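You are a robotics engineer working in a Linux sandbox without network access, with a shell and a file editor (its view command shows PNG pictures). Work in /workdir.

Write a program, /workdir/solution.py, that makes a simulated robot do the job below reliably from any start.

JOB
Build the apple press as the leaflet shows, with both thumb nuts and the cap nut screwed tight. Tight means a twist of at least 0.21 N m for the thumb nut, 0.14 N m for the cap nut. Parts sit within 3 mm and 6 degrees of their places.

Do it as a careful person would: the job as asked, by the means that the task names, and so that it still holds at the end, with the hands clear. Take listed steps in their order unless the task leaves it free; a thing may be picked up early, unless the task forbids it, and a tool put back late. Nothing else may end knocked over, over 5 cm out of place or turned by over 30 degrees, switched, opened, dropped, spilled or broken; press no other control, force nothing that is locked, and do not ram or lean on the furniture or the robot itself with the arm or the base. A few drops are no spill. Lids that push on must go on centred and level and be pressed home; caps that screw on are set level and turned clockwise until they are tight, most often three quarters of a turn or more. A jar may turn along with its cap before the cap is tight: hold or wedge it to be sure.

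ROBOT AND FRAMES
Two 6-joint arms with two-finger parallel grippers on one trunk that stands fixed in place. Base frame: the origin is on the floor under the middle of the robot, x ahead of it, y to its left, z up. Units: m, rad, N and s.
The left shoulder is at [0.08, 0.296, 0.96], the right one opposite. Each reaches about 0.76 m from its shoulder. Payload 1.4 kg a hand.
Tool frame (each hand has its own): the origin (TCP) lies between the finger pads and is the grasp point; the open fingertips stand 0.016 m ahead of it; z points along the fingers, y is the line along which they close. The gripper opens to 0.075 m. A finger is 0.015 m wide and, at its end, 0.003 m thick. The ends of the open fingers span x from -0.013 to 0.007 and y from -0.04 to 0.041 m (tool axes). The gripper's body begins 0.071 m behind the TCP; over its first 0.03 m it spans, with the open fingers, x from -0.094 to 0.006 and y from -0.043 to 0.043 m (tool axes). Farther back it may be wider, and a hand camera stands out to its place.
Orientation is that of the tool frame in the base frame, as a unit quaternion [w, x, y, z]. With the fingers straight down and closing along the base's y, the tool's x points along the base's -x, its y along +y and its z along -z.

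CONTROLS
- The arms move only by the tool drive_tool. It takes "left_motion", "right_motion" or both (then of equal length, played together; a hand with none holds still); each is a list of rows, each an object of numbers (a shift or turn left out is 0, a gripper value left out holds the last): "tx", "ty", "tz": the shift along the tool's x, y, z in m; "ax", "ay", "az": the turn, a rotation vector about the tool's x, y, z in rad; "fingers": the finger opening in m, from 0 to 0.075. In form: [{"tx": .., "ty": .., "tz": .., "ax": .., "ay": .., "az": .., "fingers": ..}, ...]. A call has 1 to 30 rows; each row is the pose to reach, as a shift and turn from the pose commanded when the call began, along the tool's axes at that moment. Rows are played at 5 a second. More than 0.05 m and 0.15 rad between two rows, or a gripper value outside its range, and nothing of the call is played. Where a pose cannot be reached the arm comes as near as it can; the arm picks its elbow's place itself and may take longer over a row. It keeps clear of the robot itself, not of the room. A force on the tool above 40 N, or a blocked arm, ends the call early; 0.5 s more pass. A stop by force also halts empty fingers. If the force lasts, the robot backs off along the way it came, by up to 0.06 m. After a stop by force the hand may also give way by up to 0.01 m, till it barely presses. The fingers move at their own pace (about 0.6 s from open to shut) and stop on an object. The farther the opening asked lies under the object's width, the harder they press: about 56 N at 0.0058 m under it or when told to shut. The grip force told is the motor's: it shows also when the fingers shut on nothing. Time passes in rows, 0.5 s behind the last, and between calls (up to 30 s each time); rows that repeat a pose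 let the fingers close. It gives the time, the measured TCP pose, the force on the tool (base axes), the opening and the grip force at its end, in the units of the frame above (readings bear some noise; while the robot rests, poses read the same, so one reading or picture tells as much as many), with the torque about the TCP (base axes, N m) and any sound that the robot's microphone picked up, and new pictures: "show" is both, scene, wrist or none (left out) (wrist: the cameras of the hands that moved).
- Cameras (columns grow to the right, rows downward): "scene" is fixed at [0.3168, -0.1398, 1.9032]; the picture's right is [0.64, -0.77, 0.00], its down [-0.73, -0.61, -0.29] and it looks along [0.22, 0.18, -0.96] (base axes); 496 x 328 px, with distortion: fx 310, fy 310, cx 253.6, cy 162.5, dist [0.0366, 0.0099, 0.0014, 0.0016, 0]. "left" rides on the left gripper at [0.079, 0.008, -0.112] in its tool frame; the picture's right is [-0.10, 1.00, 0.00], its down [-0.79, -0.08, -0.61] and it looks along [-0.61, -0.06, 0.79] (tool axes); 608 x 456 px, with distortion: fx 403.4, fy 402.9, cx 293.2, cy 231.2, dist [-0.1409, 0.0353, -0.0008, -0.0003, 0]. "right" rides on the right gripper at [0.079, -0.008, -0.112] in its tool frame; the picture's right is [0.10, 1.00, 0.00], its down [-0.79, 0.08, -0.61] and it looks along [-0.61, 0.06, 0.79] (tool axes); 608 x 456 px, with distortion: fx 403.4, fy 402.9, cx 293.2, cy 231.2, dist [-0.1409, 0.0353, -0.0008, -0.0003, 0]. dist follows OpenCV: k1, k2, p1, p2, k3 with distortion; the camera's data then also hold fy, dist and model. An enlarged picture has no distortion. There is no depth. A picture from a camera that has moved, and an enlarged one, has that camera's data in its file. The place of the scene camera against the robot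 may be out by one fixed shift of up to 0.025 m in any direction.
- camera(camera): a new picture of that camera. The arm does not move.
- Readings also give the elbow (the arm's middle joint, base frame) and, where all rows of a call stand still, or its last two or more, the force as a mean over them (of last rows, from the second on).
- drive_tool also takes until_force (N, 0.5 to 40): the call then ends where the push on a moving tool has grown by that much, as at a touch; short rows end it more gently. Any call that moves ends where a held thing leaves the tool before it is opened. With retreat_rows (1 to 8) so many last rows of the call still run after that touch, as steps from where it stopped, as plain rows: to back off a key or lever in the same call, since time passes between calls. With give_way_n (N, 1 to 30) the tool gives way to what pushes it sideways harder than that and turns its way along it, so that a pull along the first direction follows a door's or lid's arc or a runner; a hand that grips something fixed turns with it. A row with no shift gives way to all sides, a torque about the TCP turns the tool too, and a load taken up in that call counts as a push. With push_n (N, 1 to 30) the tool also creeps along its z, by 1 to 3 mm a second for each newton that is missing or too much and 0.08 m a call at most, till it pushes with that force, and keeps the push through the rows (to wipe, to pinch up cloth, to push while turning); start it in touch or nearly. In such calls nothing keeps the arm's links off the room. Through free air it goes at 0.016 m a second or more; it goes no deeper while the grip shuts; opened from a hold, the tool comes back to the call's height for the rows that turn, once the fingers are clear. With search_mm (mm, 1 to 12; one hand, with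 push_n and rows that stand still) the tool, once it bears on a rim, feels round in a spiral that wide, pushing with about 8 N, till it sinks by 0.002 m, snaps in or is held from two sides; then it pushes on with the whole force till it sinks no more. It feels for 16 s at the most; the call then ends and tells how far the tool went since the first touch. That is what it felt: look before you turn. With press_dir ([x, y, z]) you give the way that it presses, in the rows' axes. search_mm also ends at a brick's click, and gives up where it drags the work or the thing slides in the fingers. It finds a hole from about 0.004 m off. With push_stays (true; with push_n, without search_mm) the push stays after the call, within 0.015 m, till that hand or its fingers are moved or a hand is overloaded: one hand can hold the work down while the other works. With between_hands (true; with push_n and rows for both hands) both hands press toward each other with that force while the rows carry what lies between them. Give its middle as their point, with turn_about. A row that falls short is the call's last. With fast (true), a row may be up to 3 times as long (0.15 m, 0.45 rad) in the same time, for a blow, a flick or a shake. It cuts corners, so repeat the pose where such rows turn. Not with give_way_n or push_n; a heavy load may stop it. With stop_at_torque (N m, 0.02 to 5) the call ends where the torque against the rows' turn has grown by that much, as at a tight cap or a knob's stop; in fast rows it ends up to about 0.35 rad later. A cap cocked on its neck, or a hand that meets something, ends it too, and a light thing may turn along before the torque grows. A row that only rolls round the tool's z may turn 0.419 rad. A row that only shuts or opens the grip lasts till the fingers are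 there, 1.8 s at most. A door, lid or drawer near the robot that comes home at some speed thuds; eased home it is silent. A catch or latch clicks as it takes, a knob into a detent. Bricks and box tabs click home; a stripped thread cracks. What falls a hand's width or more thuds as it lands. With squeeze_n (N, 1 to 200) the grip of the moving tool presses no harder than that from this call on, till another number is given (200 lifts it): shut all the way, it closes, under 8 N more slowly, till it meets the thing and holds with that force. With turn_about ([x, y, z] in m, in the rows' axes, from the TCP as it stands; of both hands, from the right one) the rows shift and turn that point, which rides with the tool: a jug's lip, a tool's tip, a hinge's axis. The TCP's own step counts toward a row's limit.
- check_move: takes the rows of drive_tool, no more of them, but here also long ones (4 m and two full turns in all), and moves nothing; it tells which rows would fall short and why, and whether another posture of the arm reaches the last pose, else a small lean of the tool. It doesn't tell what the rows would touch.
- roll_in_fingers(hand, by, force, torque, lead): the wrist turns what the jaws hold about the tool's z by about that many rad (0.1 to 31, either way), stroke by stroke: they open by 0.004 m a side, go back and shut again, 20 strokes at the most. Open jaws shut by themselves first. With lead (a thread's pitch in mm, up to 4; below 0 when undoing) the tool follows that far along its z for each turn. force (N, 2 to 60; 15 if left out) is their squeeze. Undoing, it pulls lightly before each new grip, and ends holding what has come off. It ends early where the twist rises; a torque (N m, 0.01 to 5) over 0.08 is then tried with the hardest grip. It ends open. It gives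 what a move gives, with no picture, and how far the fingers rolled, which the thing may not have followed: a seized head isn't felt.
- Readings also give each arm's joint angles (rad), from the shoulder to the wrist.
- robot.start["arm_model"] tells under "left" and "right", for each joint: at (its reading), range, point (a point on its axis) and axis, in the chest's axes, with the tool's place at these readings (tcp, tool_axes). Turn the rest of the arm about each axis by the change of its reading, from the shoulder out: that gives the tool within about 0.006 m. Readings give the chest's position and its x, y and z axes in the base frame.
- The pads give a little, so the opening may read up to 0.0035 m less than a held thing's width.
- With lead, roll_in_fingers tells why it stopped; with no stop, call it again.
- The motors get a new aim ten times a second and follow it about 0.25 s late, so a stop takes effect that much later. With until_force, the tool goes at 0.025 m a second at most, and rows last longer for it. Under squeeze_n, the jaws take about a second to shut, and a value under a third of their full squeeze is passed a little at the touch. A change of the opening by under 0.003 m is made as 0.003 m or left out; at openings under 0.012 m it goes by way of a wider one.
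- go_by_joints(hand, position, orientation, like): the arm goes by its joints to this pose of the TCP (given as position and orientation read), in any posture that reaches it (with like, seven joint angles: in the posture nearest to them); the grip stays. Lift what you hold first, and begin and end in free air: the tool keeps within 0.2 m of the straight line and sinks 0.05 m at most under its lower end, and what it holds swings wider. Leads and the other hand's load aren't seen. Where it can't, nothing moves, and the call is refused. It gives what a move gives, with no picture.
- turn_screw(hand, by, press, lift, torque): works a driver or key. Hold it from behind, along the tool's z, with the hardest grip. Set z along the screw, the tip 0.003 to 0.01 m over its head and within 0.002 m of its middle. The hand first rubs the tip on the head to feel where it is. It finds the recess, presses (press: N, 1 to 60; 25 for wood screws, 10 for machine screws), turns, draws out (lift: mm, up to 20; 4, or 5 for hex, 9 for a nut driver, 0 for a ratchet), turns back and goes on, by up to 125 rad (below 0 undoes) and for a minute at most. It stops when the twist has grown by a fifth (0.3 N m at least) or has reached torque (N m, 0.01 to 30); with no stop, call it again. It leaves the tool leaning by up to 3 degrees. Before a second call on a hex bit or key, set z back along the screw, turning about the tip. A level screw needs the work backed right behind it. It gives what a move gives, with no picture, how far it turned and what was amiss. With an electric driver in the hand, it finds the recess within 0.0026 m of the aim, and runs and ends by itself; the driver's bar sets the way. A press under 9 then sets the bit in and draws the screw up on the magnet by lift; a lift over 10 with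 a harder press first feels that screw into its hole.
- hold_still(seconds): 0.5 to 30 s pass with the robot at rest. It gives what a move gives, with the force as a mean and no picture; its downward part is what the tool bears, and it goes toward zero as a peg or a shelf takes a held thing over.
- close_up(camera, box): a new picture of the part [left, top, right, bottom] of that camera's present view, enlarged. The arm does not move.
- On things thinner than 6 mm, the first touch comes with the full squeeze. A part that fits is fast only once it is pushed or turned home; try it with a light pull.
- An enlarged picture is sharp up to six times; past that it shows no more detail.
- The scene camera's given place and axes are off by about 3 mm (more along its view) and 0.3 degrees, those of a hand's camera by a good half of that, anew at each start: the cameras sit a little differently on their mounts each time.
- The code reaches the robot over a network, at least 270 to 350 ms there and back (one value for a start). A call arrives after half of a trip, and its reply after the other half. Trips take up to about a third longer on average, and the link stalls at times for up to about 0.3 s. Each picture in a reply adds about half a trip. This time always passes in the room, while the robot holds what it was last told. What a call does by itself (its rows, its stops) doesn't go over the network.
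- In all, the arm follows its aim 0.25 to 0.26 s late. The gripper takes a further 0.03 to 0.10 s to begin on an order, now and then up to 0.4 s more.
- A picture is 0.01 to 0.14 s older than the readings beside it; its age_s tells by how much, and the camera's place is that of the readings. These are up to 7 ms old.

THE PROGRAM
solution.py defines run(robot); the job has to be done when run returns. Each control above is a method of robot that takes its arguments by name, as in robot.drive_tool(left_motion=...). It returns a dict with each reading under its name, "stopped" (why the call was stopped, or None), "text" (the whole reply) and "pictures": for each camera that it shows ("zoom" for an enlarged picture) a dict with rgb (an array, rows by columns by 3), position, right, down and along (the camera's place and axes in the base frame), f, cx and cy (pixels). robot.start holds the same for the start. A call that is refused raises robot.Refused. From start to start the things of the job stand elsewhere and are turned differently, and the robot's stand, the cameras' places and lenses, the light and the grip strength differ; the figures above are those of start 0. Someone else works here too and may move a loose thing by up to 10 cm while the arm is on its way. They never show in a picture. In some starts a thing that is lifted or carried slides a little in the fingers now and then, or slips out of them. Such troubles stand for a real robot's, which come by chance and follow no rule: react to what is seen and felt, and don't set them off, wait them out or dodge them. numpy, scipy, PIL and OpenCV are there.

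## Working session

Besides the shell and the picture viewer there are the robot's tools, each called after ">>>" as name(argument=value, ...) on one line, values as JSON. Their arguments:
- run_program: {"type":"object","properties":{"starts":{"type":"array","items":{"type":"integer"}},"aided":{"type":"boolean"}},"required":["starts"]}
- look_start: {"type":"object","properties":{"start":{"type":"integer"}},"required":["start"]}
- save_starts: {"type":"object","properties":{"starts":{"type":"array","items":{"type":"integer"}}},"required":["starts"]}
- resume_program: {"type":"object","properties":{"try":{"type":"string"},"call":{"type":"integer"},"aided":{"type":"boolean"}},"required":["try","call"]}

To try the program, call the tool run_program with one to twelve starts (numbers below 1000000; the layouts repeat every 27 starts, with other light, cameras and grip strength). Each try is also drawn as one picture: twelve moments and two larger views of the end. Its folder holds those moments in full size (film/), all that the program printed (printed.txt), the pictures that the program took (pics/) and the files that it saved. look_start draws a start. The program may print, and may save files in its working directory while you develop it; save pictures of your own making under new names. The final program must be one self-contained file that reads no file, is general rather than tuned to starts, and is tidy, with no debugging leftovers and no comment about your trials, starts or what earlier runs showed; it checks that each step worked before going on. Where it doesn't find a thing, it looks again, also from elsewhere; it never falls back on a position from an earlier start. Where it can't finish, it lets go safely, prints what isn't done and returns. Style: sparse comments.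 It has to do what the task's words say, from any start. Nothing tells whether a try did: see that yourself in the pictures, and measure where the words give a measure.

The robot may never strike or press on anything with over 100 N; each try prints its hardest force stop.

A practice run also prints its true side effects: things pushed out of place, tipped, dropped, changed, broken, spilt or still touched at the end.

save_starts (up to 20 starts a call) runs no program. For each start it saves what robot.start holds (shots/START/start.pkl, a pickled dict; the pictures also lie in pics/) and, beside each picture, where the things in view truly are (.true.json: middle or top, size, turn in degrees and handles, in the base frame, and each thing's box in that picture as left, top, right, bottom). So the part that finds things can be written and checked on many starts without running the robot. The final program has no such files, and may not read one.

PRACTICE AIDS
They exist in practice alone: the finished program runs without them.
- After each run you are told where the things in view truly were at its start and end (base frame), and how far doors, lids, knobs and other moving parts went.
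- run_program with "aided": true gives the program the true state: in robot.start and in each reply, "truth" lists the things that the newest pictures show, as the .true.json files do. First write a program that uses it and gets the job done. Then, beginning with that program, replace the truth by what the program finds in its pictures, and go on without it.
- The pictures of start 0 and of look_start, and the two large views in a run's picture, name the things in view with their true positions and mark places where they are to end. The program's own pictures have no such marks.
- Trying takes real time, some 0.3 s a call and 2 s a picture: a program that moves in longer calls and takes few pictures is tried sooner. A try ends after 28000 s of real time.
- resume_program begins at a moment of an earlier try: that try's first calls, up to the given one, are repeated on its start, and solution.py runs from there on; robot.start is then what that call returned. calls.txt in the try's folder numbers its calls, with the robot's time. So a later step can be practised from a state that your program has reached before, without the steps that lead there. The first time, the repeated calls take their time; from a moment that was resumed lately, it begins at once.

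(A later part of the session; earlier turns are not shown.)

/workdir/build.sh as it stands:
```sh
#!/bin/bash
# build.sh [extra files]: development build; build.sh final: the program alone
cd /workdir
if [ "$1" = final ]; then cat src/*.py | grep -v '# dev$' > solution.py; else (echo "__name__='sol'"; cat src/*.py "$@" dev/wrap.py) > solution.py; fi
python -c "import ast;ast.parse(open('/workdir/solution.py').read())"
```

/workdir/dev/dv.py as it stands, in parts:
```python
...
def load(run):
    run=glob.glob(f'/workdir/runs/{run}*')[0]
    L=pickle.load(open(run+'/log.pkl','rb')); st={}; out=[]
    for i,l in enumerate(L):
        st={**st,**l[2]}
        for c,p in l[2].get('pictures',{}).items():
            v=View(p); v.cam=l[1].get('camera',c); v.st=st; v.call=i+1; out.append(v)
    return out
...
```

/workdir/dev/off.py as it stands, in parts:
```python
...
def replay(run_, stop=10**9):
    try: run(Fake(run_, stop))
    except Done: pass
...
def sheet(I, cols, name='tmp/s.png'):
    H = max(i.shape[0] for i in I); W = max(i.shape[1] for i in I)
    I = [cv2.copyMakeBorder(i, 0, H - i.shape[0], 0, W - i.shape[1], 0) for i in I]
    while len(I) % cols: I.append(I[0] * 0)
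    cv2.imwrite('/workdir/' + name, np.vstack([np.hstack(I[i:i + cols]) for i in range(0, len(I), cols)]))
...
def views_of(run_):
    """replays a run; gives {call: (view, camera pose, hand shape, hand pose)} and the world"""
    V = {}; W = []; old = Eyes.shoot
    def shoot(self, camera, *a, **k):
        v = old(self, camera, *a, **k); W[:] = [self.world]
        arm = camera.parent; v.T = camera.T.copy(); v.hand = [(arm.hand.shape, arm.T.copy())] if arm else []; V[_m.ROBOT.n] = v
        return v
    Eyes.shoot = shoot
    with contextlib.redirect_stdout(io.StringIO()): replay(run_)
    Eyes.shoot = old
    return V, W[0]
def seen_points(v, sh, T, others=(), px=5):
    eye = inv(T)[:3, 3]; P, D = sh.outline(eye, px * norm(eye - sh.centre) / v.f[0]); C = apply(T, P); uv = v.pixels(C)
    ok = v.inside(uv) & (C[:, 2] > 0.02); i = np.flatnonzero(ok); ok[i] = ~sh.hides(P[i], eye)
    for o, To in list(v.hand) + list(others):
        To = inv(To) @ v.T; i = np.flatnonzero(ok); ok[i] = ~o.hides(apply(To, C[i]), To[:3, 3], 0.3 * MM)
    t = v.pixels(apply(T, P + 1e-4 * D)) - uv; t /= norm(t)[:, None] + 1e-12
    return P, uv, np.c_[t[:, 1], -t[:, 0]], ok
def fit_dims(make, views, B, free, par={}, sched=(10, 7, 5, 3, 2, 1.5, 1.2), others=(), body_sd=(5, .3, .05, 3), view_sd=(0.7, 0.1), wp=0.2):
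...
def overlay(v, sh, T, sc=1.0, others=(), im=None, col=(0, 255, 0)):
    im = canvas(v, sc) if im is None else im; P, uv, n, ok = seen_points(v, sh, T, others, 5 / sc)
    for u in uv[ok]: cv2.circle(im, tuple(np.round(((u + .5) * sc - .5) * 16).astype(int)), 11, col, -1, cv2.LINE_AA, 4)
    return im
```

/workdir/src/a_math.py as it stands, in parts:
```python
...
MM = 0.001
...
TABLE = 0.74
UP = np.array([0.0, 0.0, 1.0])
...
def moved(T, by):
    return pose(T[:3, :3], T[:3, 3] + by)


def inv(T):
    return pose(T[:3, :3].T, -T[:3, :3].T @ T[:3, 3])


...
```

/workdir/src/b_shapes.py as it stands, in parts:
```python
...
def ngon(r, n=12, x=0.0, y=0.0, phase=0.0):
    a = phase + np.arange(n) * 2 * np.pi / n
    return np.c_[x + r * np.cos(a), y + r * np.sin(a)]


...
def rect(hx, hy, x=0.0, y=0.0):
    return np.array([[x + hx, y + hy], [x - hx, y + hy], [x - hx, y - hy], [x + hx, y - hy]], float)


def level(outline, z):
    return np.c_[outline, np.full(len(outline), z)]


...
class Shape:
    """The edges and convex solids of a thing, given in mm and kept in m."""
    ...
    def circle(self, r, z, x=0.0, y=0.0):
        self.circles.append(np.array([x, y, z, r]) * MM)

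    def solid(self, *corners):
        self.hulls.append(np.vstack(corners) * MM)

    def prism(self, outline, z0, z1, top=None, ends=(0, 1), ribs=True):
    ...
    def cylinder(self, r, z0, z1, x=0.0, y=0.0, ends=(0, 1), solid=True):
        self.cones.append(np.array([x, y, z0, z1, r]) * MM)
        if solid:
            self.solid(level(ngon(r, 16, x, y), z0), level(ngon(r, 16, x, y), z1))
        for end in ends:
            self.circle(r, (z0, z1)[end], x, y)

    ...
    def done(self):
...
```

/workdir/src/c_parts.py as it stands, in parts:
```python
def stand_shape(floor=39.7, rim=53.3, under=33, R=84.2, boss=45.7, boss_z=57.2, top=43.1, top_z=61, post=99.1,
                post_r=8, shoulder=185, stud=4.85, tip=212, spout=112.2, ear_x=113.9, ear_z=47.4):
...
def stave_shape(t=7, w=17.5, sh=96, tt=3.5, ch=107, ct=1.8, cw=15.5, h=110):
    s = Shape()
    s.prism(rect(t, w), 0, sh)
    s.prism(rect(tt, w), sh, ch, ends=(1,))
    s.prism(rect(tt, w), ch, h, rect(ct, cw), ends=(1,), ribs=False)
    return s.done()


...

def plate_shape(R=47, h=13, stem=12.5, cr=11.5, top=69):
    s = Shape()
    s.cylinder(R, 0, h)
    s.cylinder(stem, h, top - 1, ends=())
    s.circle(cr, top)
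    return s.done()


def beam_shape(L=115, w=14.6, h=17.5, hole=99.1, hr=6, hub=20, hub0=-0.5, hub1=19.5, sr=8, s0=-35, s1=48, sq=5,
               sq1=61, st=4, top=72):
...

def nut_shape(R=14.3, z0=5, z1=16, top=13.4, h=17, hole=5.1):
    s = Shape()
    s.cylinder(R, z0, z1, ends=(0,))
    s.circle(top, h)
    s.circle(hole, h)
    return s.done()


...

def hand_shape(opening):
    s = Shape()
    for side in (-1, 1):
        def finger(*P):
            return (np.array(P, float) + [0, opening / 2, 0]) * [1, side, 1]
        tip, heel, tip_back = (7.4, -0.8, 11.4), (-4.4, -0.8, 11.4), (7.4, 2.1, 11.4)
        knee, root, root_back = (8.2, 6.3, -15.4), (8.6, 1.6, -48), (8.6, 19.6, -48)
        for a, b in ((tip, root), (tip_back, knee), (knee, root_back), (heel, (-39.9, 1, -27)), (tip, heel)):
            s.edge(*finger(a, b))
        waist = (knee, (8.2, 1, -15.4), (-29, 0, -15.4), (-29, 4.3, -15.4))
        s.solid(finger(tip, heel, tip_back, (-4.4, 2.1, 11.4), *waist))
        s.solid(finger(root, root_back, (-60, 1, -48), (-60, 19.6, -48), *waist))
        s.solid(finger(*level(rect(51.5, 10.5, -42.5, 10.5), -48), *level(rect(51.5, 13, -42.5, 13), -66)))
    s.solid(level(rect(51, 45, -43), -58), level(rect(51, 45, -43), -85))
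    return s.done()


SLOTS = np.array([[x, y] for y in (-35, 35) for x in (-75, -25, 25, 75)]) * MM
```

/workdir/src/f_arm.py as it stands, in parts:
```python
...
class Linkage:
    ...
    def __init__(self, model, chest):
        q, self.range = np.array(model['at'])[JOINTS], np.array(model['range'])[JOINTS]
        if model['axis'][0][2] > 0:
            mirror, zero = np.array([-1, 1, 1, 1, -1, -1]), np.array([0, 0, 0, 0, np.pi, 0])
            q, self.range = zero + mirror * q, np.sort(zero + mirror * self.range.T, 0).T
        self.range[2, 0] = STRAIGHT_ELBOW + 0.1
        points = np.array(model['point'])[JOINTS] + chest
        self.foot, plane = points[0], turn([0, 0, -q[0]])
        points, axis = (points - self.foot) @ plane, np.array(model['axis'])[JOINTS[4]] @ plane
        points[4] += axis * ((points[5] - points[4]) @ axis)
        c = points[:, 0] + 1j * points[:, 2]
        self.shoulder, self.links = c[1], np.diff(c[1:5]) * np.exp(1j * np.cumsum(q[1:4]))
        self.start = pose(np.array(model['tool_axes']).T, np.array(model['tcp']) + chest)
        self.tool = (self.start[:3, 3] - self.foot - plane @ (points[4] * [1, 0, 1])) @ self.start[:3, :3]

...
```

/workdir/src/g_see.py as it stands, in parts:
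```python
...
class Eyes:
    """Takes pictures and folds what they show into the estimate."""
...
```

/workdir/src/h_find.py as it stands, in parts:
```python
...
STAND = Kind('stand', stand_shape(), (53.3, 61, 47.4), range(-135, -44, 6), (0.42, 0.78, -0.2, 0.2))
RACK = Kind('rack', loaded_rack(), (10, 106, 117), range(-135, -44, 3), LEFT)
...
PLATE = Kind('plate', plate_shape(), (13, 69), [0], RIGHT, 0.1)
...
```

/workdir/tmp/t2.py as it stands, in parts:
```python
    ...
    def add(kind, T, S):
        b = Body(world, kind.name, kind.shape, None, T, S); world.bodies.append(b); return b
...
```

View /workdir/tmp/s.png

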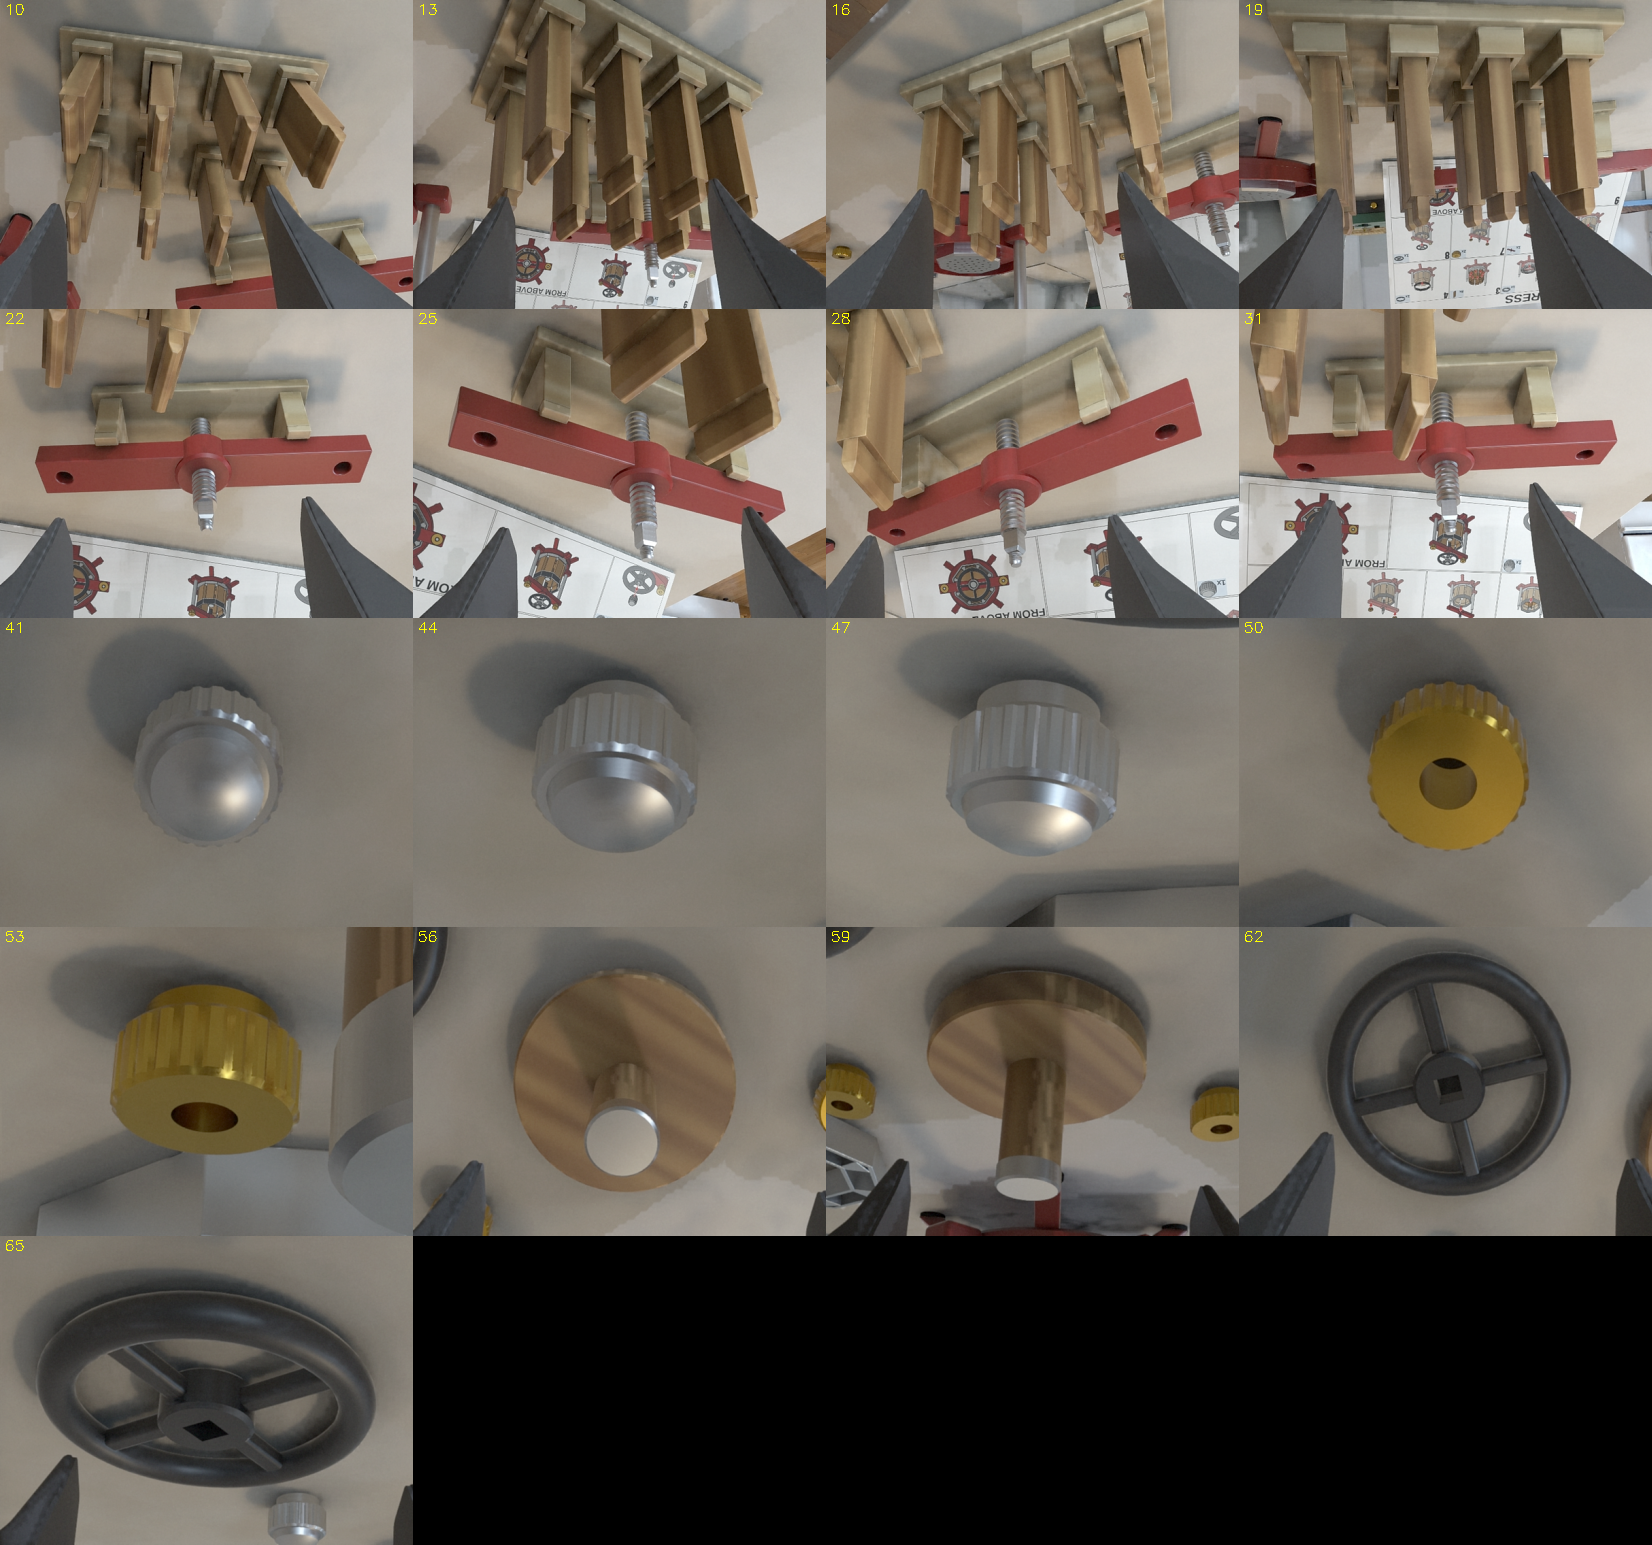

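```bash
cd /workdir && python - <<'E'
p='/workdir/src/c_parts.py'; s=open(p).read()
a=s.index('def nut_shape'); b=s.index('def hand_shape')
s=s[:a]+'''def nut_shape(neck=9.5, R=14.3, z0=5, z1=16, top=13.4, h=17, hole=5.1):
    s = Shape()
    s.cylinder(neck, 0, z0, ends=(0,))
    s.cylinder(R, z0, z1, ends=(0,))
    s.circle(top, h)
    s.circle(hole, h)
    return s.done()


def cap_shape(neck=9.5, R=13.3, z0=5, z1=16, r2=11, z2=17, r3=10, z3=20):
    s = Shape()
    s.cylinder(neck, 0, z0, ends=(0,))
    s.cylinder(R, z0, z1)
    s.circle(r2, z2)
    s.circle(r3, z3)
    s.solid(level(ngon(r2 - 1), z1), level(ngon(r3 - 1), z3), level(ngon(4), 22))
    return s.done()


def rack_shape(L=100, w=65, h=10, ox=12, oy=23, top=26):
    s = Shape()
    s.prism(rect(L, w), 0, h)
    for x, y in SLOTS / MM:
        s.prism(rect(ox, oy, x, y), h, top, ends=(1,), ribs=False)
    return s.done()


def rest_shape(L=80, w=26, h=8, x=64, cx=9, cy=20, top=55):
    s = Shape()
    s.prism(rect(L, w), 0, h)
    for side in (-1, 1):
        s.prism(rect(cx, cy, side * x), h, top)
    return s.done()


'''+s[b:]
s=s.replace('''    s.cylinder(stem, h, top - 1, ends=())
''','''    s.cylinder(stem, h, tip, ends=())
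    s.cylinder(tr, tip, top - 1, ends=(0,))
''').replace("stem=12.5, cr=11.5, top=69","stem=12.5, tip=62, tr=12.6, cr=11.5, top=69")
s=s.replace('''        s.solid(finger(tip, heel, tip_back, (-4.4, 2.1, 11.4), *waist))''','''        s.solid(finger(tip, heel, tip_back, (-4.4, 2.1, 11.4), (1.5, 0, 15.5), (-2, 0, 15.5), *waist))''')
open(p,'w').write(s)
E
./build.sh tmp/t2.py; cat > tmp/e2.py <<'E'
exec(open('/workdir/dev/off.py').read())
V,W=views_of('016'); B={b.name:b for b in W.bodies}; I=[]
def go(make,ns,body,free,show,others=(),**k):
    par,Ts,T=fit_dims(make,[V[n] for n in ns],body,free,others=others,**k)
    for j in show: I.append(overlay(V[ns[j]],make(**par),Ts[j],0.9,others))
    return par,T
go(cap_shape,[41,44,47],B['cap nut'].T,['neck','R','z0','z1','r2','z2','r3','z3'],[0,2],sched=(14,10,7,5,3,2,2),body_sd=(5,.3,.05,.01))
go(nut_shape,[50,53],B['thumb nut'].T,['neck','R','z0','top','h','hole'],[1],sched=(14,10,7,5,3,2,2),body_sd=(5,.3,.05,.01),others=[(PLATE.shape,B['plate'].T)])
go(plate_shape,[56,59],B['plate'].T,['R','h','stem','tip','tr','cr','top'],[1],body_sd=(5,.3,.05,.01))
go(wheel_shape,[62,65],B['wheel'].T,['R','r','z','hub','h','sq','sw'],[1])
oth=[(RACK.shape,B['rack'].T)]
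par,T=go(beam_shape,[22,25,28,31],B['beam'].T,['L','w','h','hole','hr','hub','hub0','hub1','sr','s1','sq','sq1','st','top'],[1,2],others=oth,body_sd=(5,3,.05,3)); print(T[:3,3])
go(rest_shape,[22,25,28,31],moved(T,(TABLE-T[2,3])*UP),['L','w','h','x','cx','cy','top'],[1],others=oth+[(beam_shape(**par),T)])
def loaded(L=100,w=65,h=10,ox=12,oy=23,top=26,t=7,ww=17.5,sh=96,tt=3.5,ch=107,ct=1.8,cw=15.5,hh=110):
    s = rack_shape(L,w,h,ox,oy,top); stave = stave_shape(t,ww,sh,tt,ch,ct,cw,hh)
    s.lines, s.circles = list(s.lines), []
    for x, y in SLOTS:
        s.lines += list(stave.lines + [x, y, 10 * MM]); s.hulls += [H + [x, y, 10 * MM] for H in stave.hulls]
    return s.done()
go(loaded,[10,13,16,19],B['rack'].T,['L','w','h','ox','oy','top','t','ww','sh','tt','ch','ct','cw','hh'],[0],sched=(7,5,3,2,1.5,1.2))
sheet(I,3)
E
python tmp/e2.py
```

```text
neck=10.07(0.13) R=12.77(0.06) z0=5.05(0.17) z1=17.17(0.15) r2=12.66(0.06) z2=17.12(0.15) r3=10.07(0.06) z3=20.00(0.15) inl 0.72 body [-2.3, -0.7, -0.0, -0.0, 0.0, 0.0]
neck=10.06(0.87) R=15.01(0.10) z0=3.50(0.61) top=13.40(2.24) h=17.00(2.24) hole=5.10(2.24) inl 0.83 body [-0.5, -0.3, 0.0, -0.0, -0.0, 0.0]
R=47.68(0.13) h=12.32(0.20) stem=13.13(0.09) tip=67.05(0.28) tr=12.74(0.11) cr=12.74(0.11) top=67.08(0.28) inl 0.81 body [-1.9, 0.1, 0.1, 0.0, 0.0, -0.0]
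R=49.31(0.15) r=5.60(0.03) z=6.38(0.20) hub=16.12(0.10) h=13.35(0.22) sq=5.52(0.15) sw=5.34(0.09) inl 0.77 body [-0.7, -3.0, 0.1, -0.0, -0.0, -2.6]
L=115.31(0.47) w=15.01(0.12) h=16.73(0.18) hole=98.49(0.46) hr=5.75(0.19) hub=20.11(0.17) hub0=-0.72(0.37) hub1=19.32(0.27) sr=7.84(0.14) s1=48.00(2.24) sq=5.06(0.15) sq1=61.06(0.43) st=3.97(0.25) top=71.40(0.51) inl 0.83 body [0.6, 3.4, 2.3, 0.0, 0.0, -0.1]
[0.622 0.369 0.792]
L=79.52(0.23) w=27.13(0.23) h=12.26(0.24) x=66.25(0.16) cx=7.77(0.09) cy=23.34(0.31) top=57.76(0.39) inl 0.82 body [-0.2, -0.5, 0.0, -0.0, 0.0, -0.0]
L=99.50(0.13) w=63.02(0.13) h=10.83(0.21) ox=8.77(0.09) oy=23.51(0.18) top=26.81(0.26) t=6.94(0.04) ww=17.32(0.08) sh=94.95(0.24) tt=3.49(0.06) ch=106.92(0.25) ct=1.16(0.09) cw=15.25(0.38) hh=110.86(0.24) inl 0.82 body [-0.1, 2.8, 0.3, -0.0, 0.1, 0.4]
```

View /workdir/tmp/s.png

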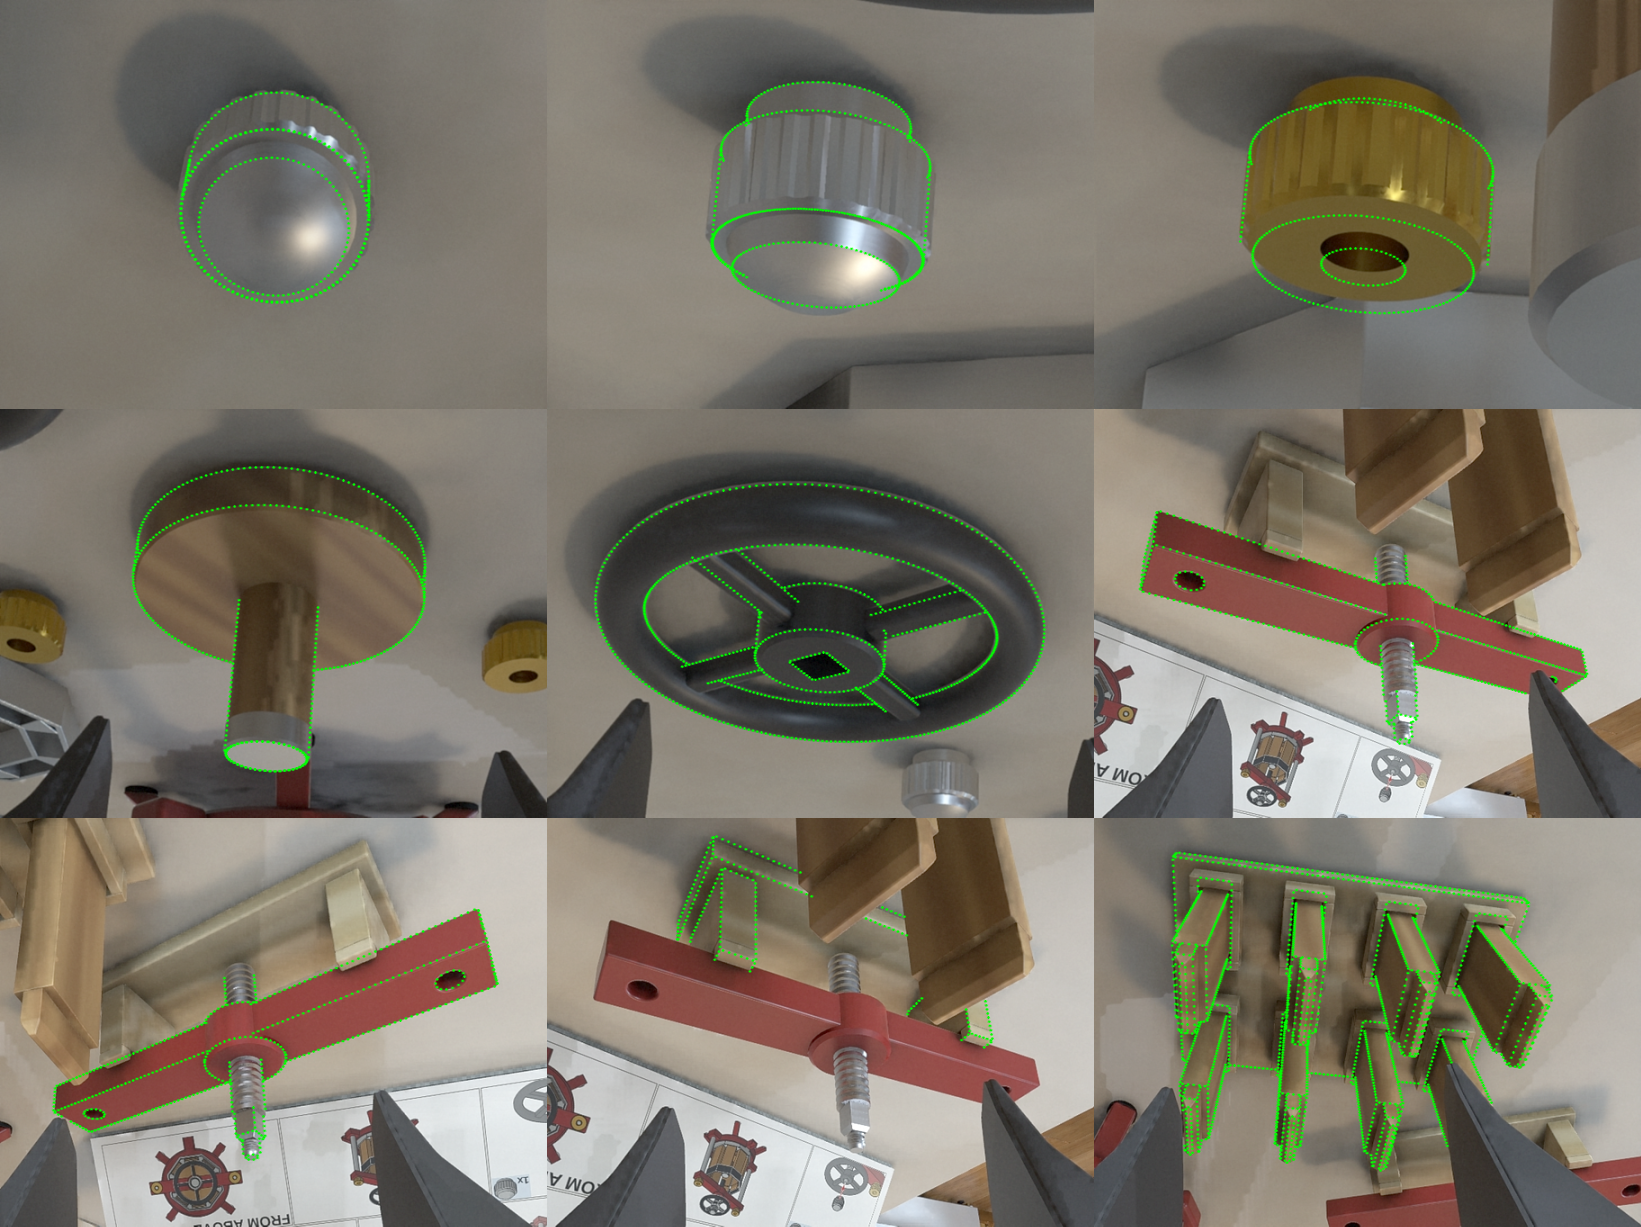

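```bash
cd /workdir && python - <<'E'
import json,collections
S=collections.defaultdict(lambda:collections.defaultdict(list))
for s in range(27):
    seen=set()
    for c in ('scene','left','right'):
        for t in json.load(open(f'shots/{s}/pics/000_{c}.true.json'))['things']:
            k=(t['name'],tuple(t['size']),tuple(t['foot_top_z']))
            if k not in seen: seen.add(k); S[t['name']][k[1:]].append(s)
for n,d in S.items():
    print(n)
    for k,v in d.items(): print('   ',k,v)
E
```

```text
press stand
    ((0.228, 0.2, 0.212), (0.74, 0.952)) [0, 1, 2, 3, 4, 5, 6, 7, 8, 9, 10, 11, 12, 13, 14, 15, 16, 17, 18, 19, 20, 21, 22, 23, 24, 25, 26]
socket ring
    ((0.135, 0.135, 0.02), (0.74, 0.76)) [0, 1, 2, 3, 4, 5, 6, 7, 8, 9, 10, 11, 12, 13, 14, 15, 16, 17, 18, 19, 20, 21, 22, 23, 24, 25, 26]
oak stave
    ((0.014, 0.035, 0.11), (0.75, 0.86)) [0, 1, 2, 3, 4, 5, 6, 7, 8, 9, 10, 11, 12, 13, 14, 15, 16, 17, 18, 19, 20, 21, 22, 23, 24, 25, 26]
basket hoop
    ((0.128, 0.128, 0.026), (0.74, 0.766)) [0, 1, 2, 3, 4, 5, 6, 7, 8, 9, 10, 11, 12, 13, 14, 15, 16, 17, 18, 19, 20, 21, 22, 23, 24, 25, 26]
pressing plate
    ((0.094, 0.094, 0.069), (0.74, 0.809)) [0, 1, 2, 3, 4, 5, 6, 7, 8, 9, 10, 11, 12, 13, 14, 15, 16, 17, 18, 19, 20, 21, 22, 23, 24, 25, 26]
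press beam
    ((0.23, 0.04, 0.107), (0.755, 0.862)) [0, 1, 2, 3, 4, 5, 6, 7, 8, 9, 10, 11, 12, 13, 14, 15, 16, 17, 18, 19, 20, 21, 22, 23, 24, 25, 26]
hand wheel
    ((0.107, 0.107, 0.014), (0.74, 0.754)) [0, 1, 2, 3, 4, 5, 6, 7, 8, 9, 10, 11, 12, 13, 14, 15, 16, 17, 18, 19, 20, 21, 22, 23, 24, 25, 26]
thumb nut
    ((0.029, 0.029, 0.017), (0.74, 0.757)) [0, 1, 2, 3, 4, 5, 6, 7, 8, 9, 10, 11, 12, 13, 14, 15, 16, 17, 18, 19, 20, 21, 22, 23, 24, 25, 26]
```

```bash
cd /workdir && python - <<'E'
p='/workdir/dev/off.py'; s=open(p).read()
s=s.replace("""    Eyes.shoot = shoot
""","""    Eyes.shoot = shoot
    global HOOK
    def HOOK(w, v, b, m): v.T = v.camera.T.copy()
""")
open(p,'w').write(s)
E
cat > tmp/e2.py <<'E'
exec(open('/workdir/dev/off.py').read())
V,W=views_of('016'); B={b.name:b for b in W.bodies}; I=[]
def go(make,ns,body,free,show,**k):
    others=[(b.shape,b.T) for b in W.bodies if b is not body]
    ns=[n for n in ns if seen_points(V[n],body.shape,inv(V[n].T)@body.T,others)[3].sum()>25]; print(body.name,ns,end=' ')
    par,Ts,T=fit_dims(make,[V[n] for n in ns],body.T,free,others=others,**k)
    for j in show: I.append(overlay(V[j],make(**par),Ts[ns.index(j)],0.9,others))
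    return par,T
R=[n for n in V if n>=38 and V[n].camera.name=='right']
go(nut_shape,R,B['thumb nut'],['neck','R','z0','top','h','hole'],[50,53],sched=(25,20,14,10,7,5,3,2,2),body_sd=(5,.3,.05,.01),view_sd=(1.5,.2))
go(plate_shape,R,B['plate'],['R','h','stem','cr','top'],[],body_sd=(5,.3,.05,.01),sched=(5,3,2,1.5,1.2))
go(wheel_shape,R,B['wheel'],['R','r','z','hub','h','sq','sw'],[],sched=(5,3,2,1.5,1.2))
go(ring_shape,R,B['ring'],['out','inn','h','wall','pw'],[],sched=(3,2,1.5,1.2))
go(hoop_shape,R,B['hoop'],['out','inn','h'],[],sched=(3,2,1.5,1.2))
go(stand_shape,[n for n in V if n>4 and V[n].f[0]<420],B['stand'],['floor','rim','under','R','boss','boss_z','top','top_z','post','post_r','shoulder','tip','spout','ear_x','ear_z'],[],sched=(2,1.5,1.2),body_sd=(5,3,.05,3))
sheet(I,3)
E
python tmp/e2.py
```

```text
thumb nut [40, 43, 46, 49, 50, 52, 53, 58, 59, 61, 64] neck=10.81(0.19) R=14.76(0.10) z0=5.73(0.21) top=14.12(0.09) h=17.15(0.20) hole=5.30(0.09) inl 0.85 body [-2.3, -0.5, -0.1, -0.0, -0.0, 0.0]
plate [40, 43, 46, 49, 52, 53, 55, 56, 58, 59, 61, 62, 64] R=47.25(0.09) h=14.37(0.14) stem=12.92(0.05) cr=12.65(0.06) top=68.63(0.13) inl 0.73 body [-2.7, 0.2, 0.0, 0.0, -0.0, -0.0]
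wheel [40, 43, 46, 47, 52, 55, 58, 61, 62, 64, 65] R=49.33(0.10) r=5.58(0.03) z=6.44(0.19) hub=16.05(0.08) h=13.38(0.21) sq=5.53(0.13) sw=4.09(0.07) inl 0.78 body [-0.1, -2.9, 0.1, 0.0, -0.0, -0.1]
ring [40, 43, 46, 47, 49, 52, 53, 55, 58, 59, 64] out=64.65(0.24) inn=49.52(0.21) h=21.35(0.21) wall=0.23(0.19) pw=17.72(0.25) inl 0.81 body [0.9, -0.9, -0.3, 0.0, -0.0, 0.1]
hoop [43, 46, 49, 52, 55, 64] out=62.84(0.45) inn=62.22(0.47) h=26.38(0.26) inl 0.85 body [0.1, -0.6, -0.0, 0.0, 0.0, 0.7]
stand [5, 7, 9, 12, 15, 18, 21, 27, 34, 36, 38, 40, 46, 49, 52, 55, 58, 61, 64] floor=40.20(0.48) rim=54.33(0.28) under=33.42(0.35) R=83.55(0.15) boss=45.30(0.20) boss_z=57.66(0.37) top=43.30(0.21) top_z=61.81(0.28) post=98.61(0.16) post_r=7.70(0.11) shoulder=185.08(0.57) tip=212.53(0.59) spout=111.33(0.54) ear_x=112.77(0.31) ear_z=49.45(0.34) inl 0.72 body [1.4, 1.7, 0.1, -0.0, 0.1, -0.1]
```

```bash
cd /workdir && cat > tmp/e3.py <<'E'
exec(open('/workdir/dev/off.py').read())
base={k:p.default for k,p in inspect.signature(stand_shape).parameters.items()}
XY=['R','boss','top','post','post_r','stud','spout','ear_x']; Z=['floor','rim','under','boss_z','top_z','shoulder','tip','ear_z']
import re
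for sx,sz,sl in ((1,1,1),(0.989,1,1),(0.989,0.99,1),(0.995,1.005,1),(0.989,1.008,1),(0.98,1,1)):
    STAND.shape=stand_shape(**{**{k:base[k]*sx for k in XY},**{k:base[k]*sz for k in Z}})
    S=[]
    def HOOK(w,v,b,m):
        if b.name=='stand' and v.camera.name!='scene' and m.count>100: S.append((m.surprise,m.quality))
    o=io.StringIO()
    with contextlib.redirect_stdout(o): replay('016')
    S=np.array(S); print(sx,sz,len(S),'mean s2',(S[:,0]**2).mean().round(2),'q',S[:,1].mean().round(4),o.getvalue().strip().split('\n')[-1][:120])
E
python tmp/e3.py
```

```text
1 1 17 mean s2 5.24 q 0.7432 [79] 150s stand [0.619 0.037 0.74 ] -87.6990306086574 [ 0.656 -0.184  0.739] [ 0.725 -0.356  0.74 ]
0.989 1 17 mean s2 6.48 q 0.7399 [79] 150s stand [0.619 0.036 0.74 ] -87.72119183209256 [ 0.657 -0.184  0.739] [ 0.725 -0.355  0.74 ]
0.989 0.99 2 mean s2 14.02 q 0.3396 DIVERGED at 8 drive_tool close_up
0.995 1.005 17 mean s2 4.9 q 0.7437 [79] 150s stand [0.619 0.037 0.74 ] -87.73522933508912 [ 0.656 -0.184  0.739] [ 0.724 -0.356  0.74 ]
0.989 1.008 2 mean s2 16.22 q 0.3725 DIVERGED at 8 drive_tool close_up
0.98 1 17 mean s2 9.6 q 0.7321 [79] 150s stand [0.619 0.036 0.741] -87.78760925036234 [ 0.657 -0.184  0.739] [ 0.725 -0.355  0.74 ]/workdir/solution.py:1128: RuntimeWarning: invalid value encountered in scalar divide
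  found.append((best[v, u] / total, flat(area[0] + u * cell, area[2] + v * cell, TABLE + kind.foot,
```

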